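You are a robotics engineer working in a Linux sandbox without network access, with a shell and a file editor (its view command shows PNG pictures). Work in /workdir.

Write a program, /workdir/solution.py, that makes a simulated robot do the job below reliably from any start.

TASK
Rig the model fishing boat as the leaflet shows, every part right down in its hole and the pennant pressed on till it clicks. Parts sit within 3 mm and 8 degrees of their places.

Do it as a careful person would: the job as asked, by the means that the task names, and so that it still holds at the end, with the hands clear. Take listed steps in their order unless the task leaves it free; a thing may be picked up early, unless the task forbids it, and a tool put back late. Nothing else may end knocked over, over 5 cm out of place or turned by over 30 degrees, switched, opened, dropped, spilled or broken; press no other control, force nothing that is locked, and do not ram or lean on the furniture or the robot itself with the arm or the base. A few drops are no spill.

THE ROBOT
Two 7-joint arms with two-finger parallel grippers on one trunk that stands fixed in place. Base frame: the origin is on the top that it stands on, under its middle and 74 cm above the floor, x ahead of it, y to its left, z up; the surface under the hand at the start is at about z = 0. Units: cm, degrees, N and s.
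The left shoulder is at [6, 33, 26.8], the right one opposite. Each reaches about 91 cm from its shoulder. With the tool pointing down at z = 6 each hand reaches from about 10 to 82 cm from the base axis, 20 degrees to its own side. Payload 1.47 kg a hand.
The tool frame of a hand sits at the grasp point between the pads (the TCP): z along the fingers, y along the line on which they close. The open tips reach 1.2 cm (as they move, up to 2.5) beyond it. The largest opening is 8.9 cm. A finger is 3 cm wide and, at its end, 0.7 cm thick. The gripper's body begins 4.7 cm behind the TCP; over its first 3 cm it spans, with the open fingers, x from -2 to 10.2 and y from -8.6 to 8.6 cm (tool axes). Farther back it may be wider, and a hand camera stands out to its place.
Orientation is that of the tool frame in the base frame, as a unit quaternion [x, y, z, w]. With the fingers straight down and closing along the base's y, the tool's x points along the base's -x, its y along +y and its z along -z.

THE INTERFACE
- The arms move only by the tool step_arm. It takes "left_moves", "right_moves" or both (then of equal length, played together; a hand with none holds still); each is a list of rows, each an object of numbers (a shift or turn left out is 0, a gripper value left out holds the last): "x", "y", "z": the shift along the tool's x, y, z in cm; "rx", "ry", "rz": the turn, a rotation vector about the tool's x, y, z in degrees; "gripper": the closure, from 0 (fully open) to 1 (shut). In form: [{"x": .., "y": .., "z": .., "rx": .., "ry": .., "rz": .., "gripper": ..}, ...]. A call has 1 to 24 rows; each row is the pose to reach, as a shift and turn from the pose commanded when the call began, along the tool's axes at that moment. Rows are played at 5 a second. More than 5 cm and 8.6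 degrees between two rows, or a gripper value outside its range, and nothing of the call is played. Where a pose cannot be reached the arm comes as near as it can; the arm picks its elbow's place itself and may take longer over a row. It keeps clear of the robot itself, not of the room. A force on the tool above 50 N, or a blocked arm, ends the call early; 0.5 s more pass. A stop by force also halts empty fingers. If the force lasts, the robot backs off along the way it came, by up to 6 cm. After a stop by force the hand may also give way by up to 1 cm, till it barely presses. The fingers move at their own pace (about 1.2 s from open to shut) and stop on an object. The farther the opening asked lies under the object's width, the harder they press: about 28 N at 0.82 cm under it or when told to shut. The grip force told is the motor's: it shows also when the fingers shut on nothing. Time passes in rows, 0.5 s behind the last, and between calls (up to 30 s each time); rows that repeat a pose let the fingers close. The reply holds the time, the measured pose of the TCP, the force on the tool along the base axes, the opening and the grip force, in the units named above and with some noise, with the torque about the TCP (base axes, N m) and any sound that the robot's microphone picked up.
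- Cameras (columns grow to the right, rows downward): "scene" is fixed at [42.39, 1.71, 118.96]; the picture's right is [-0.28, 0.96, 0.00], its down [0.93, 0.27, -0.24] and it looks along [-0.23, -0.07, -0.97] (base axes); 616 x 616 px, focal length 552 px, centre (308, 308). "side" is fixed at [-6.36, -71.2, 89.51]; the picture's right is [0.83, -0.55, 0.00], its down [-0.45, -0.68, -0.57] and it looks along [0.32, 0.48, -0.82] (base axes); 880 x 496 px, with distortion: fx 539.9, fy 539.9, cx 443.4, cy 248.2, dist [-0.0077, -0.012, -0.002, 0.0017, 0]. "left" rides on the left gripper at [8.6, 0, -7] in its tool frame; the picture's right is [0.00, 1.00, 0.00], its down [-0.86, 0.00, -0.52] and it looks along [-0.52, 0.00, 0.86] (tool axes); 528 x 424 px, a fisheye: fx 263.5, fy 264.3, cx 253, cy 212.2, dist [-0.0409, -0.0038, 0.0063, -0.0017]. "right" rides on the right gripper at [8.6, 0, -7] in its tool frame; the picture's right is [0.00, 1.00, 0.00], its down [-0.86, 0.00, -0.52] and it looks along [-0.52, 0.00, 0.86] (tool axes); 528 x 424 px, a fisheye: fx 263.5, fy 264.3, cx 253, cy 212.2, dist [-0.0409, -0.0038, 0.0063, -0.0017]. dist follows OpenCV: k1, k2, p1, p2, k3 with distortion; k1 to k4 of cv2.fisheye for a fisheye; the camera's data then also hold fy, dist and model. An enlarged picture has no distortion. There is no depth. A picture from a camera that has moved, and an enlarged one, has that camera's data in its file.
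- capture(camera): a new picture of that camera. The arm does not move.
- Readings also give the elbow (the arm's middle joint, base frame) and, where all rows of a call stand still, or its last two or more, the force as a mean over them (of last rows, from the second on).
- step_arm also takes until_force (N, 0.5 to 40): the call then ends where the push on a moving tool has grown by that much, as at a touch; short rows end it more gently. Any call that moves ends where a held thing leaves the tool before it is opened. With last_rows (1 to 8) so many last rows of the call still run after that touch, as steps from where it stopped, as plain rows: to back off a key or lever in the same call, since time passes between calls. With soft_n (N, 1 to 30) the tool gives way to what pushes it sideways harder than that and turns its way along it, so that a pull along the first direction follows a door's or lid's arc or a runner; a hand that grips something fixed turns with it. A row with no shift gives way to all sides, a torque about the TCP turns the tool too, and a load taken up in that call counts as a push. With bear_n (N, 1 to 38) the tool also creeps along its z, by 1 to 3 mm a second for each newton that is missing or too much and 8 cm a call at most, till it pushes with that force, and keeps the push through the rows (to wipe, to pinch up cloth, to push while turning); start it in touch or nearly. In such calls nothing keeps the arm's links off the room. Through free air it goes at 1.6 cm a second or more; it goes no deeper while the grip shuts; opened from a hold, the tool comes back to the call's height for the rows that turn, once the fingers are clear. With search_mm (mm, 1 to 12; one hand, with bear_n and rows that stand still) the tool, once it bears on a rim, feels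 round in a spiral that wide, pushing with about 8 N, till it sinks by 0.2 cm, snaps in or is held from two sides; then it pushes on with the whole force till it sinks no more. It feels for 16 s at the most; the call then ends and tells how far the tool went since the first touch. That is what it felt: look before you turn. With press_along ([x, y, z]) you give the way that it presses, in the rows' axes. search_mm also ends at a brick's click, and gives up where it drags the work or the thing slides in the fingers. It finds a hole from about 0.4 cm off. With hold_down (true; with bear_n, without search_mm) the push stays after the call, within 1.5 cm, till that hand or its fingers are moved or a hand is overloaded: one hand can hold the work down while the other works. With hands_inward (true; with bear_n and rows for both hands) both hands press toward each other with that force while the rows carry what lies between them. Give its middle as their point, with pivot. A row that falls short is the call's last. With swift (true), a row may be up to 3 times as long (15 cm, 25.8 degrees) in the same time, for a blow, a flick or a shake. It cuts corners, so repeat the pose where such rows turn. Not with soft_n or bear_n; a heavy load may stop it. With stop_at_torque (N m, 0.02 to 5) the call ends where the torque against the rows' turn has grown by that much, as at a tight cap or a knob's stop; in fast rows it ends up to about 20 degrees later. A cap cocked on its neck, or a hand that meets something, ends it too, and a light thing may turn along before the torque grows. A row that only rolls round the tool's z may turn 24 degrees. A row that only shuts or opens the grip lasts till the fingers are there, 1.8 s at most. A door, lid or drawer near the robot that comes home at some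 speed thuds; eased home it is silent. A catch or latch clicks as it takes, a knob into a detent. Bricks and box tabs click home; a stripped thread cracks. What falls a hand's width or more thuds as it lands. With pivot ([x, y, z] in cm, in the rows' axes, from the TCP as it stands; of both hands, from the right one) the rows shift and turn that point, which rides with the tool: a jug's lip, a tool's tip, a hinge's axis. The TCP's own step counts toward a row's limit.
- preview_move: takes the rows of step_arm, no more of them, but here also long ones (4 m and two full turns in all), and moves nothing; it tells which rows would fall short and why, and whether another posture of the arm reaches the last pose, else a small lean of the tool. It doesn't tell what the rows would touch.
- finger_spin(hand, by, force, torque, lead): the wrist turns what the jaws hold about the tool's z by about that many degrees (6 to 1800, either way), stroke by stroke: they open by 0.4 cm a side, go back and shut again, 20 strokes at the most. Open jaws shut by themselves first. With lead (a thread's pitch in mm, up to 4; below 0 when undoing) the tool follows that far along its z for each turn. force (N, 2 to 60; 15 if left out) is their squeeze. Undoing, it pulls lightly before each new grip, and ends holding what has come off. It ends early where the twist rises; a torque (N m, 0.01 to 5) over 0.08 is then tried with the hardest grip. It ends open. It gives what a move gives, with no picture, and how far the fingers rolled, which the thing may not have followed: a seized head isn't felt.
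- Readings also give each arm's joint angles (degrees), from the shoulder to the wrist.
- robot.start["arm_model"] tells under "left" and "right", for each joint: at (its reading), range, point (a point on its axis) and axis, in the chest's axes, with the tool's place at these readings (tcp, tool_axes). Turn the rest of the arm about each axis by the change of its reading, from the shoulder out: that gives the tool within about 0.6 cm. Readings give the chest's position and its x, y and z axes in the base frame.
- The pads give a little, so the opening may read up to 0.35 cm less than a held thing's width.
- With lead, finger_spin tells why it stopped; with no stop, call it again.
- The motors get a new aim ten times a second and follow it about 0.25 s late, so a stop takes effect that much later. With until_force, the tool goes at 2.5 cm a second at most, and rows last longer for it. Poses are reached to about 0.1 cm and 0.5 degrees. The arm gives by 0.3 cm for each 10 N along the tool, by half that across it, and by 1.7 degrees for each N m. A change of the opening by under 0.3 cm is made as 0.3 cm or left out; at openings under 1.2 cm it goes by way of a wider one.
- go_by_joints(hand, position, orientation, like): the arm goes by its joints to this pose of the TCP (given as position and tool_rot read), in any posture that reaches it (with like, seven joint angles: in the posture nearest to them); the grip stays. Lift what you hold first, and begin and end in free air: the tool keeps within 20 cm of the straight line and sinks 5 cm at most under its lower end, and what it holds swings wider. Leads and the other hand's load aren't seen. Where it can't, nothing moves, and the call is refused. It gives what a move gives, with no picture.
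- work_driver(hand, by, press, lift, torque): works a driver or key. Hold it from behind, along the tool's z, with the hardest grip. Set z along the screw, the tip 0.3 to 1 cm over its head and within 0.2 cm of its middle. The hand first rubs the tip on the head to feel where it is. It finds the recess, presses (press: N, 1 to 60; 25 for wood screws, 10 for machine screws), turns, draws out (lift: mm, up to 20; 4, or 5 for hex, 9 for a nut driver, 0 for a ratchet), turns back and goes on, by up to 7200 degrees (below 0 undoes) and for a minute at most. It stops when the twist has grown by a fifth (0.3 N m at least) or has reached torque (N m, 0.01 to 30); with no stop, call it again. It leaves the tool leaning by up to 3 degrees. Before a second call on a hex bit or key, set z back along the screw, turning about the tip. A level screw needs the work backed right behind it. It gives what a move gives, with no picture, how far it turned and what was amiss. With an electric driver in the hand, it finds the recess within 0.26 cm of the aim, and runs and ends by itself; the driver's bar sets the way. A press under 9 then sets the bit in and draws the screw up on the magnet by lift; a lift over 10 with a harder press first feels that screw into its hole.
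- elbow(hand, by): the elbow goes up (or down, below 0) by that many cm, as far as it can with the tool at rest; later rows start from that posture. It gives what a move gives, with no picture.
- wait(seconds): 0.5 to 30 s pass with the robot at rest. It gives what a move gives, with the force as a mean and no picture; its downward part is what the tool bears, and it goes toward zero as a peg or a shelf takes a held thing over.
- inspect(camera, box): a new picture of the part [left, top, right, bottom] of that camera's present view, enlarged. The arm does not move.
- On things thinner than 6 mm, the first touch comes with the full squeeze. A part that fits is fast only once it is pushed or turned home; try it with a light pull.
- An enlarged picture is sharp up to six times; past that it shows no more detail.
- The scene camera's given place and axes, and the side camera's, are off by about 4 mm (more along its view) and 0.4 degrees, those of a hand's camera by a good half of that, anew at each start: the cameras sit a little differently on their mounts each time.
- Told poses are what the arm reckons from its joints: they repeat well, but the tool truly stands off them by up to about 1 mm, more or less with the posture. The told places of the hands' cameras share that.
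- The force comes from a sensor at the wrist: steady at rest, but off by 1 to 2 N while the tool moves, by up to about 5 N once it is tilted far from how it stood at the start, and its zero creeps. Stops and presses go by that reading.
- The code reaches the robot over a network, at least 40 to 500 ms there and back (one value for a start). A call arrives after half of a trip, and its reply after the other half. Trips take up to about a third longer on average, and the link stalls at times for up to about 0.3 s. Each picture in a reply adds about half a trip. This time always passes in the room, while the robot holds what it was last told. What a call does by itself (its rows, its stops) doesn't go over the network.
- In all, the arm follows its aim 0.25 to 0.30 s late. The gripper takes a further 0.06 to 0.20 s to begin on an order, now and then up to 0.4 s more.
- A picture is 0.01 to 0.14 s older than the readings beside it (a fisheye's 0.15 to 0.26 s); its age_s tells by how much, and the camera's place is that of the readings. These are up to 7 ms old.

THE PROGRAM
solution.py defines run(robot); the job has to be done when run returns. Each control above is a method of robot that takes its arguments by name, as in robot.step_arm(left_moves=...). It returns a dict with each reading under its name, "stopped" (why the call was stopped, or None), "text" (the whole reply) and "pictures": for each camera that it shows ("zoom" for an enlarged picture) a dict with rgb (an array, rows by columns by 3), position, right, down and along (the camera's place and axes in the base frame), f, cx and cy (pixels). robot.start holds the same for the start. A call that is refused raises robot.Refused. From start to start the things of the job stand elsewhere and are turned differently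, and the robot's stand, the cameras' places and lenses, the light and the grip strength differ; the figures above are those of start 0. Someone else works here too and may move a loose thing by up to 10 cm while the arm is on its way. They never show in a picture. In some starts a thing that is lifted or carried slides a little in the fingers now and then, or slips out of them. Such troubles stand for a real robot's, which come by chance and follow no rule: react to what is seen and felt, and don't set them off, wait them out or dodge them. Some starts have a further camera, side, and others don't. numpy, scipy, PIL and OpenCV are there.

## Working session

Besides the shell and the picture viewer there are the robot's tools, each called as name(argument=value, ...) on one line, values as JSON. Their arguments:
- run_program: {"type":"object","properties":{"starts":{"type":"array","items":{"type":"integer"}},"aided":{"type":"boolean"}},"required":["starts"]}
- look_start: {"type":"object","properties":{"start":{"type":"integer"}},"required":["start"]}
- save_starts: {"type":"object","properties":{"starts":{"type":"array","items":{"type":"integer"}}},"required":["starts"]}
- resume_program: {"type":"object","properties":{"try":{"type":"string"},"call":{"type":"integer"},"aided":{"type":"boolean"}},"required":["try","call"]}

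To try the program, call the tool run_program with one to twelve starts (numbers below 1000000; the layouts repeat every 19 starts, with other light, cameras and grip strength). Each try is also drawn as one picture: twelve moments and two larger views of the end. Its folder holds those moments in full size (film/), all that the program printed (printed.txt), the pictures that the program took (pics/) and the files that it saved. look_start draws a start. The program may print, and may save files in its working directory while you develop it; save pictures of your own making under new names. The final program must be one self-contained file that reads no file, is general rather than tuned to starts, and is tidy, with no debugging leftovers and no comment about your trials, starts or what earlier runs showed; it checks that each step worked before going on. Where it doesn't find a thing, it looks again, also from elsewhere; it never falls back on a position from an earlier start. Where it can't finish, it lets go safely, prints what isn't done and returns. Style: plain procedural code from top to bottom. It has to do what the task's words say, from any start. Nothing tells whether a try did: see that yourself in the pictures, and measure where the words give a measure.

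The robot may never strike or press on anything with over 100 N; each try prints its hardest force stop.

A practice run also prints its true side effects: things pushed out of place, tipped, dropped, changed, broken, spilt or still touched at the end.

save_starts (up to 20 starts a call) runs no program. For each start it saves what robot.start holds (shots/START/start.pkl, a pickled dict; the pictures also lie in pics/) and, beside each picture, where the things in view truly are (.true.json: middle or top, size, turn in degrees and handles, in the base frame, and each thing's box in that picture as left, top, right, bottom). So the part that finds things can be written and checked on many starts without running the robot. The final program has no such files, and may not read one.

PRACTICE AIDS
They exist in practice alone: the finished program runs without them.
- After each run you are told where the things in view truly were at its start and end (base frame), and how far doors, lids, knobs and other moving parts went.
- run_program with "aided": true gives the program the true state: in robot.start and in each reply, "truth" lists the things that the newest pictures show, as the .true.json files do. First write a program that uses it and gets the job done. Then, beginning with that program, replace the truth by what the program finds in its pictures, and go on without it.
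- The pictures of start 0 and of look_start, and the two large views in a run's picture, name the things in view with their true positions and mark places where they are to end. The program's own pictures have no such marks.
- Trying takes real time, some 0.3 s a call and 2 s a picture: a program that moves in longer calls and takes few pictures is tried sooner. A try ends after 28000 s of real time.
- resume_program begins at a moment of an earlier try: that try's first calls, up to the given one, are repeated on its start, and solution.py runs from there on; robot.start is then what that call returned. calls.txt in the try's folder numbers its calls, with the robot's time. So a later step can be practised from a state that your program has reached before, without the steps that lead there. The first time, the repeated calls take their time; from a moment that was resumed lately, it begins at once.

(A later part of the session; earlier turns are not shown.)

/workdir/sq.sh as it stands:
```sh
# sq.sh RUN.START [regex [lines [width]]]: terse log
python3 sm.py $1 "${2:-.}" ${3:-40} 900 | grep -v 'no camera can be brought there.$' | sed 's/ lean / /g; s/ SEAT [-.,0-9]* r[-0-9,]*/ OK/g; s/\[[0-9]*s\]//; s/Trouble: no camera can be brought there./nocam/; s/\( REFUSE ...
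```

run_program(starts=[60,61,62,63,65,67,69,70,71,73,74,75])

```text
start 60: the program ran to its end; ended at 1296 s after 554 calls; force stops 0; side effects: none; picture: runs/028_start60/film.png
truly, at the start (base frame, cm): model boat hull middle [16.4, 2.5, 4.0], turned -74.0 degrees; red mainsail middle [47.1, 36.6, 11.1], turned -89.0 degrees; white jib middle [41.6, 37.1, 8.8], turned -89.0 degrees; yellow mizzen sail middle [36.1, 34.0, 8.2], turned -89.0 degrees; fishing pole middle [30.4, 43.1, 9.8], turned -89.0 degrees; fishing pole middle [35.9, 43.2, 9.8], turned -89.0 degrees; deckhouse middle [43.1, 2.1, 1.9], turned 59.0 degrees; hatch cover middle [34.0, -9.1, 1.2], turned -126.0 degrees; windlass middle [18.2, -26.1, 1.6], turned 168.0 degrees; little cask middle [31.3, -22.7, 1.8], turned 124.0 degrees; rudder middle [30.6, 32.6, 5.1], turned -89.0 degrees; tiller middle [26.6, -30.7, 3.1], turned -88.0 degrees; blue pennant middle [26.7, -37.7, 3.4], turned -88.0 degrees; leaflet middle [58.9, 3.9, 13.3], turned -95.0 degrees; fittings rack middle [33.6, -34.0, 1.7], turned -88.0 degrees; sail rack middle [38.6, 37.3, 1.2], turned -89.0 degrees
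truly, at the end (base frame, cm): model boat hull middle [16.4, 2.5, 4.0], turned -74.0 degrees; red mainsail middle [15.6, 5.0, 16.7], turned -74.0 degrees; white jib middle [20.1, -10.3, 14.4], turned -74.0 degrees; yellow mizzen sail middle [12.2, 16.6, 13.8], turned -74.0 degrees; fishing pole middle [13.7, -1.9, 15.4], turned 105.0 degrees; fishing pole middle [21.0, 0.2, 15.4], turned 47.0 degrees; deckhouse middle [14.4, 9.3, 8.7], turned -74.0 degrees; hatch cover middle [15.9, 4.2, 8.2], turned -74.0 degrees; windlass middle [18.6, -5.1, 8.4], turned 107.0 degrees; little cask middle [11.6, 5.2, 8.6], turned -67.0 degrees; rudder middle [11.6, 19.1, 6.0], turned -74.0 degrees; tiller middle [12.1, 17.4, 9.9], turned -74.0 degrees; blue pennant middle [16.7, 1.2, 27.4], turned -74.0 degrees; bottle carrier middle [26.0, -77.0, 11.2], turned -90.0 degrees; yellow gift bottle middle [22.0, -58.3, 8.3], turned -100.0 degrees; yellow gift bottle middle [30.5, -58.3, 8.3], turned -88.0 degrees

start 61: the program ran to its end; ended at 1833 s after 669 calls; force stops 0; side effects: none; picture: runs/028_start61/film.png
truly, at the start (base frame, cm): model boat hull middle [31.3, 1.4, 4.0], turned 95.0 degrees; red mainsail middle [37.7, 30.3, 11.1], turned -124.0 degrees; white jib middle [33.5, 34.0, 8.8], turned -124.0 degrees; yellow mizzen sail middle [27.2, 34.6, 8.2], turned -124.0 degrees; fishing pole middle [27.9, 45.3, 9.8], turned -124.0 degrees; fishing pole middle [32.4, 42.2, 9.8], turned -124.0 degrees; deckhouse middle [40.3, -18.7, 1.9], turned 13.0 degrees; hatch cover middle [49.5, -28.1, 1.2], turned -20.0 degrees; windlass middle [18.4, -38.8, 1.6], turned -35.0 degrees; little cask middle [47.3, -42.9, 1.8], turned 36.0 degrees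; rudder middle [21.9, 36.6, 5.1], turned -124.0 degrees; tiller middle [26.5, -29.3, 3.1], turned -86.0 degrees; blue pennant middle [27.0, -36.3, 3.4], turned -86.0 degrees; leaflet middle [63.5, 0.9, 13.3], turned -92.0 degrees; brown gift bottle middle [39.0, -49.5, 8.3], turned -76.0 degrees; brown gift bottle middle [30.5, -49.5, 8.3], turned -88.0 degrees
truly, at the end (base frame, cm): model boat hull middle [31.3, 1.4, 4.0], turned 95.0 degrees; red mainsail middle [35.7, 27.8, 8.4], turned -125.0 degrees; white jib middle [33.5, 34.0, 8.8], turned -124.0 degrees; yellow mizzen sail middle [32.7, -13.2, 13.8], turned 95.0 degrees; fishing pole middle [27.9, 45.3, 9.8], turned -124.0 degrees; fishing pole middle [32.4, 42.2, 9.8], turned -124.0 degrees; deckhouse middle [31.9, -5.7, 8.7], turned 95.0 degrees; hatch cover middle [31.4, -0.3, 8.2], turned 95.0 degrees; windlass middle [30.6, 9.3, 8.4], turned 95.0 degrees; little cask middle [35.5, -2.1, 8.6], turned -18.0 degrees; rudder middle [32.8, -15.8, 6.0], turned 95.0 degrees; tiller middle [32.6, -14.0, 9.9], turned 95.0 degrees; blue pennant middle [27.0, -36.3, 3.4], turned -86.0 degrees; bottle carrier middle [26.0, -77.0, 11.2], turned -90.0 degrees; yellow gift bottle middle [22.0, -58.3, 8.3], turned -100.0 degrees; yellow gift bottle middle [30.5, -58.3, 8.3], turned -88.0 degrees

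start 62: the program ran to its end; ended at 2038 s after 745 calls; force stops 0; side effects: none; picture: runs/028_start62/film.png
truly, at the start (base frame, cm): model boat hull middle [30.7, 4.2, 4.0], turned 121.0 degrees; red mainsail middle [37.6, 45.9, 11.1], turned -68.0 degrees; white jib middle [32.2, 44.5, 8.8], turned -68.0 degrees; yellow mizzen sail middle [28.2, 39.6, 8.2], turned -68.0 degrees; fishing pole middle [19.7, 46.2, 9.8], turned -68.0 degrees; fishing pole middle [24.8, 48.2, 9.8], turned -68.0 degrees; deckhouse middle [42.7, -36.4, 1.7], turned -61.0 degrees; hatch cover middle [15.6, -19.1, 1.2], turned -68.0 degrees; windlass middle [47.6, -12.4, 1.6], turned 153.0 degrees; little cask middle [21.8, -15.1, 1.8], turned -176.0 degrees; rudder middle [23.6, 36.4, 5.1], turned -68.0 degrees; tiller middle [27.5, -19.6, 3.1], turned -92.0 degrees; blue pennant middle [27.3, -26.5, 3.4], turned -92.0 degrees; leaflet middle [62.6, 7.5, 13.3], turned -94.0 degrees; fittings rack middle [34.4, -23.2, 1.7], turned -92.0 degrees; brown gift bottle middle [30.5, -39.5, 8.3], turned -88.0 degrees
truly, at the end (base frame, cm): model boat hull middle [30.6, 4.1, 4.0], turned 120.0 degrees; red mainsail middle [32.0, 1.8, 16.7], turned 120.0 degrees; white jib middle [23.9, 15.5, 14.4], turned 121.0 degrees; yellow mizzen sail middle [38.0, -8.5, 13.8], turned 120.0 degrees; fishing pole middle [35.1, 43.4, 2.8], turned -86.0 degrees; fishing pole middle [24.8, 48.3, 9.8], turned -68.0 degrees; deckhouse middle [34.2, -2.1, 8.7], turned -60.0 degrees; hatch cover middle [31.5, 2.6, 8.2], turned -60.0 degrees; windlass middle [26.6, 10.9, 8.4], turned 120.0 degrees; little cask middle [36.0, 2.7, 8.6], turned 30.0 degrees; rudder middle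 [39.4, -10.8, 6.0], turned 120.0 degrees; tiller middle [38.5, -9.2, 9.9], turned 120.0 degrees; blue pennant middle [27.3, -26.5, 3.4], turned -92.0 degrees; bottle carrier middle [26.0, -67.0, 11.2], turned -90.0 degrees; short divider middle [35.4, -92.5, 3.6], turned -90.0 degrees

start 63: the program ran to its end; ended at 1083 s after 575 calls; force stops 0; side effects: none; picture: runs/028_start63/film.png
truly, at the start (base frame, cm): model boat hull middle [22.7, 54.0, 4.0], turned -159.0 degrees; red mainsail middle [28.7, 78.5, 11.1], turned -86.0 degrees; white jib middle [23.2, 78.8, 8.8], turned -86.0 degrees; yellow mizzen sail middle [17.9, 75.4, 8.2], turned -86.0 degrees; fishing pole middle [11.8, 84.2, 9.8], turned -86.0 degrees; fishing pole middle [17.3, 84.6, 9.8], turned -86.0 degrees; deckhouse middle [26.9, 31.3, 1.9], turned -27.0 degrees; hatch cover middle [16.8, 28.3, 1.2], turned 96.0 degrees; windlass middle [46.3, 5.4, 1.6], turned 34.0 degrees; little cask middle [49.6, 11.8, 1.8], turned 22.0 degrees; rudder middle [12.5, 73.7, 5.1], turned -86.0 degrees; tiller middle [16.9, 19.2, 3.1], turned -95.0 degrees; blue pennant middle [16.3, 12.2, 3.4], turned -95.0 degrees; brown gift bottle middle [39.0, 0.5, 8.3], turned -76.0 degrees; brown gift bottle middle [30.5, 0.5, 8.3], turned -88.0 degrees; yellow gift bottle middle [39.0, -8.3, 8.3], turned -76.0 degrees
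truly, at the end (base frame, cm): model boat hull middle [22.7, 54.0, 4.0], turned -159.0 degrees; red mainsail middle [25.1, 55.2, 16.7], turned -159.0 degrees; white jib middle [10.3, 49.2, 14.4], turned -159.0 degrees; yellow mizzen sail middle [36.3, 59.4, 13.8], turned -159.0 degrees; fishing pole middle [18.0, 56.3, 15.4], turned -99.0 degrees; fishing pole middle [20.8, 49.2, 15.4], turned 81.0 degrees; deckhouse middle [29.3, 56.6, 8.7], turned -159.0 degrees; hatch cover middle [24.3, 54.6, 8.2], turned -159.0 degrees; windlass middle [15.3, 51.1, 8.4], turned 21.0 degrees; little cask middle [24.9, 59.0, 8.6], turned -108.0 degrees; rudder middle [38.7, 60.3, 6.0], turned -159.0 degrees; tiller middle [37.1, 59.6, 9.9], turned -159.0 degrees; blue pennant middle [21.2, 53.9, 27.4], turned -158.0 degrees; sail rack middle [20.2, 78.8, 1.2], turned -86.0 degrees

start 65: the program ran to its end; ended at 915 s after 465 calls; force stops 0; side effects: none; picture: runs/028_start65/film.png
truly, at the start (base frame, cm): model boat hull middle [18.3, 13.9, 4.0], turned 2.0 degrees; red mainsail middle [41.7, 50.2, 11.1], turned -77.0 degrees; white jib middle [36.2, 49.6, 8.8], turned -77.0 degrees; yellow mizzen sail middle [31.6, 45.3, 8.2], turned -77.0 degrees; fishing pole middle [24.1, 53.0, 9.8], turned -77.0 degrees; fishing pole middle [29.4, 54.3, 9.8], turned -77.0 degrees; deckhouse middle [18.0, -14.8, 1.9], turned -54.0 degrees; hatch cover middle [50.8, -5.1, 1.2], turned -126.0 degrees; windlass middle [43.0, 8.3, 1.6], turned -14.0 degrees; little cask middle [46.9, 10.9, 1.8], turned -4.0 degrees; rudder middle [26.5, 42.8, 5.1], turned -77.0 degrees; tiller middle [28.4, -12.9, 3.1], turned -86.0 degrees; blue pennant middle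 [28.8, -19.8, 3.4], turned -86.0 degrees; fittings rack middle [35.6, -15.9, 1.7], turned -86.0 degrees; brown gift bottle middle [39.0, -29.5, 8.3], turned -76.0 degrees; brown gift bottle middle [30.5, -29.5, 8.3], turned -88.0 degrees
truly, at the end (base frame, cm): model boat hull middle [18.2, 13.9, 4.0], turned 2.0 degrees; red mainsail middle [15.6, 13.8, 16.7], turned 2.0 degrees; white jib middle [31.5, 14.3, 14.4], turned 2.0 degrees; yellow mizzen sail middle [3.6, 13.4, 13.8], turned 2.0 degrees; fishing pole middle [21.8, 10.2, 15.4], turned 61.0 degrees; fishing pole middle [21.6, 17.8, 15.4], turned -118.0 degrees; deckhouse middle [11.1, 13.6, 8.7], turned -178.0 degrees; hatch cover middle [16.5, 13.8, 8.2], turned -178.0 degrees; windlass middle [26.1, 14.1, 8.4], turned -178.0 degrees; little cask middle [14.4, 9.9, 8.6], turned -34.0 degrees; rudder middle [1.0, 13.4, 6.0], turned 2.0 degrees; tiller middle [2.8, 13.4, 9.9], turned 2.0 degrees; blue pennant middle [19.6, 13.9, 27.4], turned 2.0 degrees; short divider middle [35.4, -82.5, 3.6], turned -90.0 degrees; short divider middle [40.0, -82.5, 3.6], turned -90.0 degrees; bottle carrier middle [26.0, -57.0, 11.2], turned -90.0 degrees

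start 67: the program ran to its end; ended at 962 s after 399 calls; force stops 0; side effects: none; picture: runs/028_start67/film.png
truly, at the start (base frame, cm): model boat hull middle [18.5, 19.2, 4.0], turned 173.0 degrees; red mainsail middle [35.2, 65.4, 11.1], turned -64.0 degrees; white jib middle [29.9, 63.6, 8.8], turned -64.0 degrees; yellow mizzen sail middle [26.3, 58.5, 8.2], turned -64.0 degrees; fishing pole middle [17.3, 64.4, 9.8], turned -64.0 degrees; fishing pole middle [22.3, 66.8, 9.8], turned -64.0 degrees; deckhouse middle [44.7, 8.7, 1.9], turned -117.0 degrees; hatch cover middle [16.9, 4.2, 1.2], turned -134.0 degrees; windlass middle [25.0, 33.2, 1.6], turned 168.0 degrees; little cask middle [41.1, 18.6, 1.8], turned 53.0 degrees; rudder middle [21.9, 54.9, 5.1], turned -64.0 degrees; tiller middle [33.3, -1.2, 3.1], turned -93.0 degrees; blue pennant middle [32.9, -8.2, 3.4], turned -93.0 degrees; fittings rack middle [40.1, -5.0, 1.7], turned -93.0 degrees; brown gift bottle middle [39.0, -19.5, 8.3], turned -76.0 degrees; brown gift bottle middle [30.5, -19.5, 8.3], turned -88.0 degrees
truly, at the end (base frame, cm): model boat hull middle [18.5, 19.2, 4.0], turned 174.0 degrees; red mainsail middle [21.1, 18.8, 16.7], turned 174.0 degrees; white jib middle [5.2, 20.7, 14.4], turned 174.0 degrees; yellow mizzen sail middle [33.0, 17.5, 13.8], turned 174.0 degrees; fishing pole middle [15.5, 23.4, 15.4], turned 113.0 degrees; fishing pole middle [14.6, 15.8, 15.4], turned -68.0 degrees; deckhouse middle [25.5, 18.4, 8.7], turned -6.0 degrees; hatch cover middle [20.2, 19.0, 8.2], turned -6.0 degrees; windlass middle [10.6, 20.0, 8.4], turned 174.0 degrees; little cask middle [22.8, 22.6, 8.6], turned -12.0 degrees; rudder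 middle [35.6, 17.3, 6.0], turned 174.0 degrees; tiller middle [33.9, 17.5, 9.9], turned 173.0 degrees; blue pennant middle [17.1, 19.3, 27.4], turned 174.0 degrees; short divider middle [35.4, -72.5, 3.6], turned -90.0 degrees; short divider middle [40.0, -72.5, 3.6], turned -90.0 degrees

start 69: the program ran to its end; ended at 1173 s after 487 calls; force stops 0; side effects: none; picture: runs/028_start69/film.png
truly, at the start (base frame, cm): model boat hull middle [28.4, 10.3, 4.0], turned -87.0 degrees; red mainsail middle [48.3, 50.7, 11.1], turned -60.0 degrees; white jib middle [43.2, 48.5, 8.8], turned -60.0 degrees; yellow mizzen sail middle [40.0, 43.1, 8.2], turned -60.0 degrees; fishing pole middle [30.6, 48.4, 9.8], turned -60.0 degrees; fishing pole middle [35.4, 51.1, 9.8], turned -60.0 degrees; deckhouse middle [16.2, -23.1, 1.9], turned 88.0 degrees; hatch cover middle [40.5, 4.0, 1.2], turned -47.0 degrees; windlass middle [43.0, -1.8, 1.6], turned 36.0 degrees; little cask middle [17.2, -8.3, 1.8], turned 17.0 degrees; rudder middle [35.9, 39.2, 5.1], turned -60.0 degrees; tiller middle [27.0, -15.4, 3.1], turned -99.0 degrees; blue pennant middle [25.8, -22.3, 3.4], turned -99.0 degrees; leaflet middle [58.0, 2.3, 13.3], turned -87.0 degrees; fittings rack middle [33.3, -19.9, 1.7], turned -99.0 degrees; sail rack middle [40.5, 47.2, 1.2], turned -60.0 degrees
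truly, at the end (base frame, cm): model boat hull middle [28.4, 10.2, 4.0], turned -87.0 degrees; red mainsail middle [28.2, 12.9, 16.7], turned -87.0 degrees; white jib middle [29.1, -3.0, 14.4], turned -87.0 degrees; yellow mizzen sail middle [27.5, 24.9, 13.8], turned -87.0 degrees; fishing pole middle [24.8, 6.6, 15.4], turned -86.0 degrees; fishing pole middle [32.4, 6.9, 15.4], turned 117.0 degrees; deckhouse middle [28.0, 17.3, 8.7], turned -87.0 degrees; hatch cover middle [28.3, 11.9, 8.2], turned -87.0 degrees; windlass middle [28.8, 2.4, 8.4], turned -87.0 degrees; little cask middle [24.3, 13.9, 8.6], turned -99.0 degrees; rudder middle [27.5, 27.5, 6.0], turned -87.0 degrees; tiller middle [27.6, 25.7, 9.9], turned -87.0 degrees; blue pennant middle [28.5, 8.9, 27.4], turned -86.0 degrees; bottle carrier middle [26.0, -67.0, 11.2], turned -90.0 degrees; short divider middle [35.4, -92.5, 3.6], turned -90.0 degrees

start 70: the program ran to its end; ended at 820 s after 383 calls; force stops 0; side effects: none; picture: runs/028_start70/film.png
truly, at the start (base frame, cm): model boat hull middle [22.8, 21.1, 4.0], turned -179.0 degrees; red mainsail middle [31.3, 61.9, 11.1], turned -52.0 degrees; white jib middle [26.6, 59.0, 8.8], turned -52.0 degrees; yellow mizzen sail middle [24.2, 53.2, 8.2], turned -52.0 degrees; fishing pole middle [14.1, 57.1, 9.8], turned -52.0 degrees; fishing pole middle [18.4, 60.5, 9.8], turned -52.0 degrees; deckhouse middle [46.0, 16.3, 1.9], turned -91.0 degrees; hatch cover middle [18.0, -10.6, 1.2], turned -170.0 degrees; windlass middle [39.9, 10.3, 1.6], turned -143.0 degrees; little cask middle [28.9, 6.7, 1.8], turned 22.0 degrees; rudder middle [20.6, 48.8, 5.1], turned -52.0 degrees; tiller middle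 [28.4, -2.0, 3.1], turned -92.0 degrees; blue pennant middle [28.2, -9.0, 3.4], turned -92.0 degrees; fittings rack middle [35.3, -5.8, 1.7], turned -92.0 degrees; brown gift bottle middle [39.0, -19.5, 8.3], turned -76.0 degrees; brown gift bottle middle [30.5, -19.5, 8.3], turned -88.0 degrees
truly, at the end (base frame, cm): model boat hull middle [22.8, 21.1, 4.0], turned -178.0 degrees; red mainsail middle [25.5, 21.1, 16.7], turned -178.0 degrees; white jib middle [47.2, 20.9, 0.3], turned 49.0 degrees; yellow mizzen sail middle [37.5, 21.4, 13.8], turned -178.0 degrees; fishing pole middle [14.1, 57.1, 9.8], turned -52.0 degrees; fishing pole middle [18.4, 60.5, 9.8], turned -52.0 degrees; deckhouse middle [29.9, 21.3, 8.7], turned -178.0 degrees; hatch cover middle [24.5, 21.1, 8.2], turned 1.0 degrees; windlass middle [14.9, 20.8, 8.4], turned 1.0 degrees; little cask middle [26.6, 25.1, 8.6], turned 84.0 degrees; rudder middle [40.1, 21.4, 6.0], turned 178.0 degrees; tiller middle [38.2, 21.4, 9.9], turned 179.0 degrees; blue pennant middle [28.2, -9.0, 3.4], turned -92.0 degrees; short divider middle [35.4, -72.5, 3.6], turned -90.0 degrees; short divider middle [40.0, -72.5, 3.6], turned -90.0 degrees

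start 71: the program ran to its end; ended at 1282 s after 559 calls; force stops 0; side effects: none; picture: runs/028_start71/film.png
truly, at the start (base frame, cm): model boat hull middle [34.6, 12.4, 4.0], turned 97.0 degrees; red mainsail middle [33.6, 51.1, 11.1], turned -63.0 degrees; white jib middle [28.4, 49.1, 8.8], turned -63.0 degrees; yellow mizzen sail middle [24.9, 43.9, 8.2], turned -63.0 degrees; fishing pole middle [15.7, 49.6, 9.8], turned -63.0 degrees; fishing pole middle [20.6, 52.1, 9.8], turned -63.0 degrees; deckhouse middle [48.7, -17.8, 1.9], turned -76.0 degrees; hatch cover middle [34.6, -12.2, 1.2], turned 73.0 degrees; windlass middle [45.8, -5.5, 1.6], turned 46.0 degrees; little cask middle [16.6, -31.6, 0.9], turned 90.0 degrees; rudder middle [20.6, 40.2, 5.1], turned -63.0 degrees; tiller middle [23.4, -21.7, 3.1], turned -89.0 degrees; blue pennant middle [23.5, -28.6, 3.4], turned -89.0 degrees; leaflet middle [60.7, 8.8, 13.3], turned -94.0 degrees; fittings rack middle [30.4, -25.0, 1.7], turned -89.0 degrees; brown gift bottle middle [39.0, -39.5, 8.3], turned -76.0 degrees
truly, at the end (base frame, cm): model boat hull middle [34.6, 12.4, 4.0], turned 97.0 degrees; red mainsail middle [34.9, 9.8, 16.7], turned 97.0 degrees; white jib middle [33.0, 25.6, 14.4], turned 97.0 degrees; yellow mizzen sail middle [36.4, -2.1, 13.8], turned 97.0 degrees; fishing pole middle [37.9, 16.4, 15.4], turned 5.0 degrees; fishing pole middle [30.4, 15.4, 15.4], turned 7.0 degrees; deckhouse middle [35.4, 5.4, 8.7], turned 97.0 degrees; hatch cover middle [34.8, 10.7, 8.2], turned -83.0 degrees; windlass middle [33.6, 20.2, 8.4], turned -83.0 degrees; little cask middle [38.9, 9.0, 8.6], turned 38.0 degrees; rudder middle [36.7, -4.7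, 6.0], turned 97.0 degrees; tiller middle [36.5, -2.9, 9.9], turned 97.0 degrees; blue pennant middle [34.4, 13.8, 27.4], turned 97.0 degrees; bottle carrier middle [26.0, -67.0, 11.2], turned -90.0 degrees; short divider middle [35.4, -92.5, 3.6], turned -90.0 degrees

start 73: the program ran to its end; ended at 1024 s after 485 calls; force stops 0; side effects: none; picture: runs/028_start73/film.png
truly, at the start (base frame, cm): model boat hull middle [30.7, 5.6, 4.0], turned 85.0 degrees; red mainsail middle [42.2, 38.1, 11.1], turned -120.0 degrees; white jib middle [37.7, 41.4, 8.8], turned -120.0 degrees; yellow mizzen sail middle [31.4, 41.6, 8.2], turned -120.0 degrees; fishing pole middle [31.4, 52.4, 9.8], turned -120.0 degrees; fishing pole middle [36.1, 49.6, 9.8], turned -120.0 degrees; deckhouse middle [15.4, -22.1, 1.9], turned 11.0 degrees; hatch cover middle [46.7, -33.9, 1.2], turned 101.0 degrees; windlass middle [41.1, 11.0, 1.6], turned 103.0 degrees; little cask middle [45.2, -14.4, 1.8], turned -138.0 degrees; rudder middle [26.1, 43.2, 5.1], turned -120.0 degrees; tiller middle [24.1, -20.9, 3.1], turned -86.0 degrees; blue pennant middle [24.6, -27.8, 3.4], turned -86.0 degrees; brown gift bottle middle [39.0, -39.5, 8.3], turned -76.0 degrees; brown gift bottle middle [30.5, -39.5, 8.3], turned -88.0 degrees; leaflet middle [61.3, 4.8, 13.3], turned -82.0 degrees
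truly, at the end (base frame, cm): model boat hull middle [30.6, 5.6, 4.0], turned 85.0 degrees; red mainsail middle [30.4, 2.9, 16.7], turned 85.0 degrees; white jib middle [31.7, 18.9, 14.4], turned 85.0 degrees; yellow mizzen sail middle [29.4, -9.0, 13.8], turned 85.0 degrees; fishing pole middle [34.7, 8.8, 15.4], turned -26.0 degrees; fishing pole middle [27.1, 9.4, 15.4], turned 116.0 degrees; deckhouse middle [30.0, -1.5, 8.7], turned 85.0 degrees; hatch cover middle [30.5, 3.9, 8.2], turned -94.0 degrees; windlass middle [31.2, 13.4, 8.4], turned -95.0 degrees; little cask middle [34.2, 1.4, 8.6], turned -50.0 degrees; rudder middle [29.2, -11.6, 6.0], turned 85.0 degrees; tiller middle [29.3, -9.9, 9.9], turned 86.0 degrees; blue pennant middle [30.8, 6.9, 27.4], turned 85.0 degrees; bottle carrier middle [26.0, -67.0, 11.2], turned -90.0 degrees; short divider middle [35.4, -92.5, 3.6], turned -90.0 degrees

start 74: the program ran to its end; ended at 1130 s after 547 calls; force stops 0; side effects: none; picture: runs/028_start74/film.png
truly, at the start (base frame, cm): model boat hull middle [18.2, 13.6, 4.0], turned 172.0 degrees; red mainsail middle [44.5, 41.8, 11.1], turned -107.0 degrees; white jib middle [39.4, 44.1, 8.8], turned -107.0 degrees; yellow mizzen sail middle [33.2, 42.8, 8.2], turned -107.0 degrees; fishing pole middle [30.7, 53.2, 9.8], turned -107.0 degrees; fishing pole middle [35.9, 51.6, 9.8], turned -107.0 degrees; deckhouse middle [19.1, -21.9, 1.9], turned 81.0 degrees; hatch cover middle [16.6, -1.2, 1.2], turned 70.0 degrees; windlass middle [14.8, -13.4, 1.6], turned 34.0 degrees; little cask middle [35.3, -22.4, 1.8], turned 150.0 degrees; rudder middle [27.6, 43.2, 5.1], turned -107.0 degrees; tiller middle [30.5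, -3.9, 3.1], turned -88.0 degrees; blue pennant middle [30.7, -10.8, 3.4], turned -88.0 degrees; leaflet middle [62.4, 14.9, 13.3], turned -89.0 degrees; brown gift bottle middle [39.0, -29.5, 8.3], turned -76.0 degrees; fittings rack middle [37.6, -7.0, 1.7], turned -88.0 degrees
truly, at the end (base frame, cm): model boat hull middle [18.2, 13.6, 4.0], turned 172.0 degrees; red mainsail middle [20.8, 13.1, 16.7], turned 172.0 degrees; white jib middle [5.0, 15.4, 14.4], turned 172.0 degrees; yellow mizzen sail middle [32.7, 11.5, 13.8], turned 172.0 degrees; fishing pole middle [15.3, 17.8, 15.4], turned 174.0 degrees; fishing pole middle [14.2, 10.3, 15.4], turned -126.0 degrees; deckhouse middle [25.2, 12.5, 8.7], turned 172.0 degrees; hatch cover middle [19.9, 13.3, 8.2], turned -8.0 degrees; windlass middle [10.4, 14.7, 8.4], turned 172.0 degrees; little cask middle [22.6, 16.9, 8.6], turned 146.0 degrees; rudder middle [35.3, 11.2, 6.0], turned 172.0 degrees; tiller middle [33.6, 11.4, 9.9], turned 172.0 degrees; blue pennant middle [16.9, 13.6, 27.4], turned 170.0 degrees; short divider middle [35.4, -82.5, 3.6], turned -90.0 degrees; short divider middle [40.0, -82.5, 3.6], turned -90.0 degrees; bottle carrier middle [26.0, -57.0, 11.2], turned -90.0 degrees

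start 75: the program ran to its end; ended at 1535 s after 649 calls; force stops 0; side effects: none; picture: runs/028_start75/film.png
truly, at the start (base frame, cm): model boat hull middle [27.7, 8.8, 4.0], turned -81.0 degrees; red mainsail middle [41.7, 44.9, 11.1], turned -73.0 degrees; white jib middle [36.3, 43.9, 8.8], turned -73.0 degrees; yellow mizzen sail middle [31.9, 39.3, 8.2], turned -73.0 degrees; fishing pole middle [23.9, 46.6, 9.8], turned -73.0 degrees; fishing pole middle [29.2, 48.2, 9.8], turned -73.0 degrees; deckhouse middle [41.4, -23.4, 1.9], turned -116.0 degrees; hatch cover middle [39.4, -34.3, 1.2], turned 176.0 degrees; windlass middle [11.8, -18.5, 1.6], turned 135.0 degrees; little cask middle [12.9, -7.6, 1.8], turned -93.0 degrees; rudder middle [27.0, 36.5, 5.1], turned -73.0 degrees; tiller middle [19.9, -25.1, 3.1], turned -90.0 degrees; blue pennant middle [19.8, -32.1, 3.4], turned -90.0 degrees; leaflet middle [52.1, 2.3, 13.3], turned -92.0 degrees; sail rack middle [33.4, 43.2, 1.2], turned -73.0 degrees; fittings rack middle [26.9, -28.6, 1.7], turned -90.0 degrees
truly, at the end (base frame, cm): model boat hull middle [27.6, 8.9, 4.0], turned -81.0 degrees; red mainsail middle [27.2, 11.5, 16.7], turned -81.0 degrees; white jib middle [29.8, -4.3, 14.4], turned -81.0 degrees; yellow mizzen sail middle [25.2, 23.3, 13.8], turned -81.0 degrees; fishing pole middle [24.4, 4.8, 15.4], turned -49.0 degrees; fishing pole middle [32.0, 6.0, 15.4], turned 162.0 degrees; deckhouse middle [26.5, 15.9, 8.7], turned -81.0 degrees; hatch cover middle [27.4, 10.5, 8.2], turned -81.0 degrees; windlass middle [28.9, 1.1, 8.4], turned 99.0 degrees; little cask middle [23.2, 12.1, 8.6], turned -79.0 degrees; rudder middle [24.9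, 25.9, 6.0], turned -81.0 degrees; tiller middle [25.1, 24.1, 9.9], turned -81.0 degrees; blue pennant middle [55.6, 49.7, 2.0], turned -127.0 degrees; bottle carrier middle [21.0, -72.0, 11.2], turned -90.0 degrees
```

```bash
cd /workdir && for s in 61 62 70 75; do echo "== $s"; sh sq.sh 28.$s . 45 260; done
```

```text
== 61
#24 rudder  [right 3.5  15 15 w 3.4] REF <.02,-.03,.03> OK
#53 tiller  [left 1.6  0 2 w 1.8] <.06,-.07,.01> OK
#81 deckhouse  C(p30 1.2 40.4,-19.2,1.8 up0.1) [right 4.1  5 - w 1.6] set_down C(p35 1.22 44.1,15.4,1.8 up0.1) [left 3.7  25 60 w 3.6] REF 26:dec.40
 #119 ! deckhouse has slid in the fingers. 31:hul.66 <-.04,.04,1.42> 42:dec.35
 #137 ! deckhouse has slid in the fingers. <-.07,.00,-.18> OK
#159 hatch  C(p55 1.27 49.5,-28.1,1.0 up1.0) [right 1.3  15 15 w 4] <.05,.03,-.02> OK
#189 cask  C(p66 1.27 47.3,-42.8,1.2 up1.0) [right 0.8  15 15 w 1.87] <.12,.02,1.21> <-.06,.02,1.24> <.13,.12,1.20> <-.06,-.08,.04> OK
#239 windlass  C(p86 1.16 18.6,-38.9,1.2 up1.0) [right 2.5  0 0 w 3] REF <.05,.01,-.05> OK
#268 mizzen  [right 1.0  28 30 w 0.7] <-.06,-.01,-.04> OK
#298 mainsail  [left 0.4  13 15 w 0.88] #309!slip
 #309 ! mainsail has slipped out. 119:mai.38 121:mai.39 123:mai.47 125:mai.33
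 #377 ! mainsail is nowhere to be seen. 127:mai.12 129:mai.28 131:mai.46 133:mai.35 135:mai.13
 #449 ! mainsail is nowhere to be seen. 137:mai.40 138:mai.36 140:mai.29 142:mai.27 144:mai.49 146:mai.29 147:mai.31 149:mai.22
 #523 ! mainsail is nowhere to be seen. 151:mai.12 153:mai.35 155:mai.46 157:mai.22 159:mai.27
 #594 ! mainsail is nowhere to be seen. 161:mai.37 163:mai.31 165:mai.31 167:mai.49 169:mai.37
 #666 ! mainsail is nowhere to be seen.
 #666 ! mainsail would not go in.
 #669 Not done: mainsail, jib, pole 1, pole 2, pennant.
 #669 END 2926s cpu 825
== 62
#24 rudder  [left 3.0  15 15 w 3.4] <-.05,-.02,-.10> OK
#49 tiller  [right 1.4  0 2 w 1.8] <-.02,-.06,.02> OK
#76 deckhouse  C(p30 1.18 42.4,-35.8,1.6 up0.1) [right 5.0  16 - w 3.8] set_down C(p35 1.2 40.6,22.5,1.6 up0.1) [left 4.3  5 - w 2.4] [right 2.1 PASS 47 15 w 4] <.07,.06,1.22> <-.07,-.04,1.08> <.03,.06,1.16> <-.09,.02,1.14> <.03,.04,1.16> <-.01,-.12,.07> OK
#181 hatch  C(p71 1.26 15.6,-19.2,1.0 up1.0) [left 1.1  0 0 w 4]
 #202 ! hatch has slid in the fingers. <.05,.07,.65> <.03,.07,-.13> OK
#216 cask  C(p83 1.27 21.9,-15.2,1.2 up1.0) [left 1.0  15 15 w 1.87] <-.04,.07,-.08> OK
#241 windlass  C(p94 1.23 47.5,-12.4,1.2 up1.0) [right 1.0  15 15 w 3] <-.06,-.04,-.09> OK
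#272 mizzen  [left 0.6  13 15 w 0.7] <-.13,-.00,-.09> OK
#300 mainsail  [left 0.4  13 15 w 0.88] <-.03,-.04,-.11> OK
#331 jib  [left 0.9  0 0 w 0.2] <.04,.02,-.07> OK
#365 pole 1  [left 0.7  15 15 w 0.72] #377!slip
 #377 ! pole 1 has slipped out. 152:pol.65 154:pol.24 156:pol.13 158:pol.13 159:pol.18 160:pol.62 161:pol.13 163:pol.29
 #447 ! pole 1 is nowhere to be seen. 165:pol.25 167:pol.68 168:pol.11 170:pol.16 171:pol.18 172:pol.25 173:pol.21
 #521 ! pole 1 is nowhere to be seen. 175:pol.30 177:pol.43 179:pol.30 181:pol.51 182:pol.10 184:pol.19
 #595 ! pole 1 is nowhere to be seen. 186:pol.15 187:pol.20 188:pol.31 190:pol.31 192:pol.26 194:pol.14 196:pol.17 197:pol.35 198:pol.31
 #668 ! pole 1 is nowhere to be seen. 200:pol.31 202:pol.46 204:pol.30 206:pol.12 208:pol.21 209:pol.18 210:pol.19 211:pol.14
 #743 ! pole 1 is nowhere to be seen.
 #743 ! pole 1 would not go in.
 #745 Not done: pole 1, pole 2, pennant.
 #745 END 2893s cpu 590
== 70
#23 rudder  [left 2.7  0 0 w 3.4] 2:rud.12
 #34 ! rudder has slid in the fingers. #36!slip
 #36 ! rudder has slipped out. C(p15 1.16 50.3,32.7,.6 up0.1) 10:rud.20 [left 7.1  3 - w 3.06] #47!slip
 #47 ! rudder has slipped out. C(p20 1.21 50.1,32.6,.6 up0.1) 15:rud.38 [left 8.1  3 - w 3.06] #60!stop
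 #60 ! left arm was stopped: stopped (left hand): the arm was blocked (forearm on something outside); the commanded pose is now the measured one. REF [right 4.0 PASS 30 15 w 1.2] 25:rud.68 <.04,.03,.00> 32:rud.57 OK
#94 tiller  [right 1.1  0 3 w 1.8] <-.02,-.04,.14> OK
#117 deckhouse  C(p44 1.29 46.2,16.4,1.2 up1.0) [right 0.6  15 15 w 3.6] <.03,.02,.07> OK
#143 hatch  C(p55 1.09 18.0,-10.3,1.0 up1.0) [left 1.8  15 15 w 4] <-.08,.07,.95> <.00,-.05,.80> <.08,.11,.97> <-.19,.03,.92> <-.02,.22,.94> <.02,-.08,-.06> OK
#220 cask  C(p88 1.23 28.9,6.9,1.2 up1.0) [right 0.8  15 15 w 1.87] <-.03,-.05,.07> OK
#248 windlass  C(p99 1.16 40.0,10.5,1.2 up1.0) [right 1.0  15 15 w 3] <.03,-.05,1.10> <-.07,-.01,-.03> OK
#281 mizzen  [left 0.6  13 15 w 0.7]
 #293 ! mizzen has slid in the fingers. <-.06,.10,-.06> OK
#314 mainsail  [left 0.7  13 15 w 0.88] 146:mai.59
 #326 ! mainsail has slid in the fingers. <-.00,.08,-.08> OK
#348 jib  [left 2.1  15 15 w 0.2] #362!slip
 #362 ! jib has slipped out. C(p149 1.26 41.6,24.1,.9 up-0.1) C(p150 1.27 41.6,24.1,.9 up-0.1)
 #363 Trouble: no grip reaches the jib. C(p152 1.27 41.5,24.1,.9 up-0.1) C(p153 1.29 41.5,24.1,.9 up-0.1)
 #367 Trouble: no grip reaches the jib. C(p155 1.28 41.6,24.1,.9 up-0.1) C(p156 1.29 41.6,24.1,.9 up-0.1)
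 #371 Trouble: no grip reaches the jib. C(p158 1.28 41.6,24.1,.9 up-0.1) C(p159 1.3 41.6,24.1,.9 up-0.1)
 #375 Trouble: no grip reaches the jib. C(p161 1.29 41.6,24.1,.9 up-0.1) C(p162 1.29 41.6,24.1,.9 up-0.1)
 #379 Trouble: no grip reaches the jib.
 #379 ! jib would not go in.
 #383 Not done: jib, pole 1, pole 2, pennant.
 #383 END 1547s cpu 248
== 75
#24 rudder  [right 3.1  45 45 w 1.2] <.07,.01,-.07> OK
#51 tiller  [left 1.9  0 2 w 1.8] <.04,.00,-.01> OK
#80 deckhouse  C(p30 1.31 41.4,-23.3,1.2 up1.0) [right 0.7  15 15 w 4] 25:dec.62
 #99 ! deckhouse has slid in the fingers. <-.03,-.03,.01> OK
#114 hatch  C(p42 1.17 39.3,-34.2,1.0 up1.0) [right 1.1  0 0 w 4] <-.14,-.03,.79> <-.09,-.10,-.01> OK
#148 cask  C(p56 1.02 12.4,-7.9,2.4 up-1.0) [left 4.5  15 - w 0.8] 53:cas.55
 #159 ! cask is not where it should be. C(p59 1.25 12.9,-7.5,1.2 up1.0) [left 1.2  15 15 w 1.87] <.04,-.11,1.12> <-.01,.05,1.00> <-.09,.00,1.07> <.14,.03,1.15> <-.04,-.22,1.14> <-.06,.18,1.16> <-.28,-.00,1.14> 114:cas.68 <.36,-.07,1.16> <-.10,-.20,1.15> <.19,.
 #262 ! cask has slid in the fingers. 161:cas.65 <-.00,.03,1.04> <.01,.03,-.04> OK
#295 windlass  C(p124 1.24 11.7,-18.4,1.2 up1.0) [left 1.0  0 0 w 1.2] <-.04,-.00,-.17>
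 #324 ! windlass has slid in the fingers. <-.10,.02,-.22> OK
#338 mizzen  [left 0.6  13 15 w 0.7] <.04,.06,-.08> OK
#366 mainsail  [left 0.4  17 15 w 0.88] <.04,.08,1.67> <.04,.02,-.11> OK
#407 jib  [left 0.5  0 0 w 0.2] <.03,.00,1.43> <.00,-.02,-.14> OK
#441 pole 1  [left 0.7  15 15 w 0.72] <.14,-.02,-.06> 273:hul.66 OK
#478 pole 2  [left 0.7  15 15 w 0.72] <-.02,-.06,-.09> OK
#510 pennant  [left 2.1  30 32 w 1.29]
 #524 ! pennant has slid in the fingers. 302:mai.00
 #526 ! mainsail is not where it should be.
 #544 ! pennant has slid in the fingers. 307:mai.00
 #546 ! mainsail is not where it should be. 308:pen.57
 #565 ! pennant has slid in the fingers. 315:mai.00
 #567 ! mainsail is not where it should be. 318:mai.00
 #585 ! mainsail is not where it should be. 321:mai.00
 #603 ! mainsail is not where it should be. 324:mai.00
 #621 ! mainsail is not where it should be. 327:mai.00
 #639 ! mainsail is not where it should be.
 #639 ! pennant would not go in. set_down
 #649 Not done: pennant.
 #649 END 2480s cpu 368
```

```bash
cd /workdir && cat fm.py fv.py; for s in 61 62 70; do grep -B8 -A12 "slipped out" runs/028_start$s/printed.txt | grep -v "^  fit" | cut -c1-170 | head -60; echo; done
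```

```text
# fm.py cols size RUN:spec ...   (spec = fit[:i,j] or pN; RUN may be omitted to repeat)
from fv import *
ims=[]
for a in sys.argv[3:]:
    if '/' in a: r,a=a.split('/');L=load(r if '_' in r or 'sim' in r else r.split('.')[0].zfill(3)+'_*t'+r.split('.')[1])
    if a[0]=='p': ims.append(over(picture(L,int(a[1:])),None,r+' '+a));continue
    k,_,sel=a.partition(':');k=int(k);V=views(L,k)
    for v in (V if not sel else [V[int(j)] for j in sel.split(',')]): ims.append(over(v,L['fits'][k]['R'],f"{r} fit{k} p{v['id']}"))
mon(ims,int(sys.argv[1]),size=int(sys.argv[2]))
from dev import *
import sys
def load(r):
    d=glob.glob(f'runs/{r}')[-1];L=pickle.load(open(d+'/log.pkl','rb'));return L
def picture(L,i):
    p=dict(L['raw'][i]);rgb=cv2.imdecode(p['jpg'],1)[...,::-1].copy()
    smooth = cv2.GaussianBlur(rgb.astype(np.float32), (0, 0), 1.0)
    slopes = np.array([cv2.Sobel(smooth, -1, 1, 0), cv2.Sobel(smooth, -1, 0, 1)]) / 8
    return dict(p,rgb=rgb,smooth=smooth,slopes=slopes,distances=[])
def views(L,k):
    F=L['fits'][k];return [dict(picture(L,i),body=SHAPES[kind(F['name'])],screens=s) for i,s in F['views']]
def over(v,T,tag='',z=2):
    im=cv2.resize(v['rgb'],None,fx=z,fy=z,interpolation=cv2.INTER_CUBIC)
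    if T is not None:
      for u in project(v,apply(T,outline(v,T)[0])): cv2.circle(im,tuple(np.round(u*z+(z-1)/2).astype(int).tolist()),2,(0,255,255),-1)
    cv2.putText(im,tag,(6,36),0,1.2,(255,255,0),3);return im
def state(L,call):
    k=max(c for c in L['states'] if c<=call);P,N=pickle.loads(L['states'][k]);places.clear();places.update(P);now.clear();now.update(N,refusals=[])
if __name__=='__main__':
    L=load(sys.argv[1]);ims=[]
    for a in sys.argv[4:]:
        if a[0]=='p': ims.append(over(picture(L,int(a[1:])),None,a));continue
        k,_,sel=a.partition(':');k=int(k);V=views(L,k)
        for v in (V if not sel else [V[int(j)] for j in sel.split(',')]): ims.append(over(v,L['fits'][k]['R'],f"fit{k} p{v['id']}"))
    mon(ims,int(sys.argv[2]),size=int(sys.argv[3]))
  #302 t618 go_b r [48.69, -46.68, 37.14] F[0.0, -0.4, 0.0] w1.61   
  #303 t620 go_b r [24.59, -77.5, 44.64] F[0.2, -0.1, -0.1] w1.61   
  #304 t623 go_b l [33.13, 24.04, 27.84] F[0.1, 0.1, 0.1] w2.69   
  #306 t628 step l [34.35, 25.59, 18.99] F[0.2, -0.3, 0.2] w2.69 {'until_force': 6}  
  #308 t630 step l [34.35, 25.58, 19.0] F[0.3, -0.4, 0.3] w0.85   
  #309 t632 step l [34.35, 25.57, 22.26] F[0.2, 0.0, 0.1] w0.0 {'until_force': 20} stopped in row 8 (left hand): the held thing left the tool 
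Trouble: the mainsail has slipped out.
> locate mainsail [1153s]
> confirm mainsail [1153s]
  #310 t634 go_b l [34.42, 38.66, 37.22] F[0.3, -0.1, 0.3] w0.0   
  search mainsail [113] [(0.25, [33.9, 26.5, 0.4], -0.0), (0.2, [28.3, 41.3, 0.4], -0.0), (0.03, [36.0, 20.8, 2.8], -0.0)]
  CLOSER mainsail False p114 0.72 [33.76 25.25  2.41] [0.03 0.03 1.  ]
  #313 t643 go_b l [24.76, 77.52, 44.59] F[0.2, -0.3, 0.3] w0.0   
  #314 t645 go_b r [43.16, -47.73, 43.29] F[-0.1, -0.5, -0.4] w1.61   
  #315 t648 go_b r [26.48, -18.14, 45.89] F[-0.1, -0.6, -0.2] w1.61   
  #317 t650 go_b r [26.49, -41.9, 45.91] F[-0.1, -0.5, -0.2] w1.61   
  #319 t653 go_b r [24.77, -77.49, 44.66] F[-0.2, -0.7, 0.0] w1.61   

  #371 t927 go_b l [22.04, 45.71, 24.71] F[0.0, 0.1, -0.1] w2.48   
  #373 t933 step l [19.87, 46.18, 16.04] F[0.3, 0.5, -0.1] w2.48 {'until_force': 6}  
  #375 t936 step l [19.86, 46.18, 16.02] F[0.0, 0.8, 0.0] w0.68   
  #376 t940 step l [19.88, 46.17, 23.48] F[0.3, 0.4, 0.3] w0.68 {'until_force': 20}  
> insert left [1571s]
  #377 t943 go_b l [26.68, 42.58, 27.22] F[-0.2, 0.2, 0.3] w0.0  stopped (left hand): the held thing left the tool 
Trouble: the pole 1 has slipped out.
> locate pole 1 [1574s]
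> confirm pole 1 [1574s]
  #378 t944 go_b l [26.3, 47.72, 34.63] F[-0.1, 0.1, -0.1] w0.0   
  search pole 1 [151] [(0.29, [39.1, 42.6, 0.4], -0.0), (-0.01, [21.6, 6.8, 0.4], -0.0), (-0.1, [20.9, 11.1, 0.4], -0.0)]
  #380 t950 go_b l [24.75, 77.49, 44.65] F[0.2, 0.2, 0.3] w0.0   
  #381 t953 go_b r [41.92, -36.7, 44.35] F[-1.0, 0.8, 0.4] w3.89   
  #382 t956 go_b r [26.48, -18.14, 45.92] F[-1.4, 0.8, 0.9] w3.89   
  #384 t959 go_b r [26.45, -41.85, 45.92] F[-1.1, 0.7, 1.2] w3.89   
  #386 t963 go_b r [24.65, -77.55, 44.71] F[-1.1, 0.6, 0.3] w3.89   
  #387 t967 go_b l [26.48, 41.81, 45.89] F[-0.4, -0.1, 0.4] w0.0   
  #389 t970 go_b l [26.48, 18.14, 45.94] F[-0.3, -0.2, -0.1] w0.0   
  #391 t974 go_b l [28.96, 69.41, 45.9] F[-0.2, 0.0, 0.3] w0.0   

Trouble: the rudder has slid in the fingers.
> insert left [305s]
  #36 t88 go_b l [39.0, 21.46, 22.97] F[-0.4, 0.5, 0.3] w0.0  stopped (left hand): the held thing left the tool 
Trouble: the rudder has slipped out.
> locate rudder [308s]
> confirm rudder [308s]
  #37 t91 go_b l [42.06, 20.82, 28.56] F[-0.6, 0.2, -0.1] w0.0   
  search rudder [14] [(1.12, [48.6, 30.6, 0.5], 0.1), (0.37, [18.1, 86.8, 0.5], 0.1)]
  CLOSER rudder True p15 1.16 [50.34 32.74  0.6 ] [-0.    1.    0.05]
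  CLOSER rudder False p16 -0.05 [37.41 21.48  8.01] [-0.01 -0.    1.  ]
  PLAN rudder left 7.1  lean 3 - w 3.06 tcp [-3.07  2.46 -4.8 ] x [-0. -0.  1.] to [0, 0, 9]
> take rudder [325s]
  #41 t100 step l [42.05, 20.82, 28.55] F[-0.8, 0.2, -0.1] w4.91   
  #42 t102 go_b l [45.51, 29.08, 7.31] F[-0.3, 0.5, 0.1] w4.91   
  #44 t106 step l [45.79, 29.01, 2.73] F[-0.9, 0.3, -0.2] w4.91 {'until_force': 6}  
  #46 t108 step l [45.79, 28.99, 2.75] F[-0.8, 0.2, 0.5] w3.08   
  #47 t110 step l [45.82, 28.99, 5.18] F[-0.5, 0.2, 0.0] w0.0 {'until_force': 20} stopped in row 6 (left hand): the held thing left the tool 
Trouble: the rudder has slipped out.
> locate rudder [340s]
> confirm rudder [340s]
  #48 t112 go_b l [43.1, 38.13, 27.47] F[-0.5, 0.2, 0.1] w0.0   
  search rudder [19] [(1.09, [48.4, 30.4, 0.5], 0.1), (0.54, [45.0, -8.5, 4.4], 0.3), (0.41, [44.3, -12.8, 2.0], 0.3)]
  CLOSER rudder True p20 1.21 [50.15 32.64  0.6 ] [-0.    1.    0.05]
  CLOSER rudder True p21 0.42 [45.04 -6.09  3.13] [-0.94  0.    0.33]
  PLAN rudder left 8.1  lean 3 - w 3.06 tcp [-3.07  2.46 -4.8 ] x [-0. -0.  1.] to [0, 0, 9]
> take rudder [358s]
  #52 t124 step l [43.12, 38.11, 27.44] F[-0.6, 0.1, 0.1] w4.84   
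  #53 t125 go_b l [45.35, 28.93, 7.27] F[-1.3, -0.3, 0.2] w4.84   
--
  #357 t741 step l [25.83, 59.98, 10.79] F[-1.5, 0.7, 0.4] w2.03 {'until_force': 6}  
  #359 t743 step l [25.83, 60.01, 10.8] F[-1.2, 0.5, 0.3] w0.2   
  #360 t748 step l [25.81, 60.0, 19.78] F[-1.6, 0.3, -0.4] w0.2 {'until_force': 20}  
> insert left [1380s]
  #361 t750 go_b l [42.63, 49.58, 33.82] F[-1.5, 0.9, -0.4] w0.2   
  #362 t752 go_b l [40.05, 29.27, 39.84] F[-1.5, -1.1, 2.4] w0.0  stopped (left hand): the held thing left the tool ['heard: thud']
Trouble: the jib has slipped out.
> locate jib [1385s]
> confirm jib [1385s]
  #363 t756 go_b l [43.36, 37.38, 32.88] F[-1.6, 0.2, 0.0] w0.0   
  search jib [148] [(1.26, [47.2, 20.9, 0.3], -0.1), (0.62, [43.6, 19.0, 0.3], -0.1), (0.34, [28.3, 20.0, 0.3], -0.1)]
  CLOSER jib True p149 1.26 [41.62 24.11  0.87] [-0.06  1.   -0.08]
  CLOSER jib True p150 1.27 [41.62 24.11  0.87] [-0.06  1.   -0.08]
Trouble: no grip reaches the jib.
> locate jib [1413s]
> confirm jib [1413s]
  #367 t770 go_b l [50.9, 27.27, 33.67] F[-1.6, 0.2, 0.1] w0.0   
```

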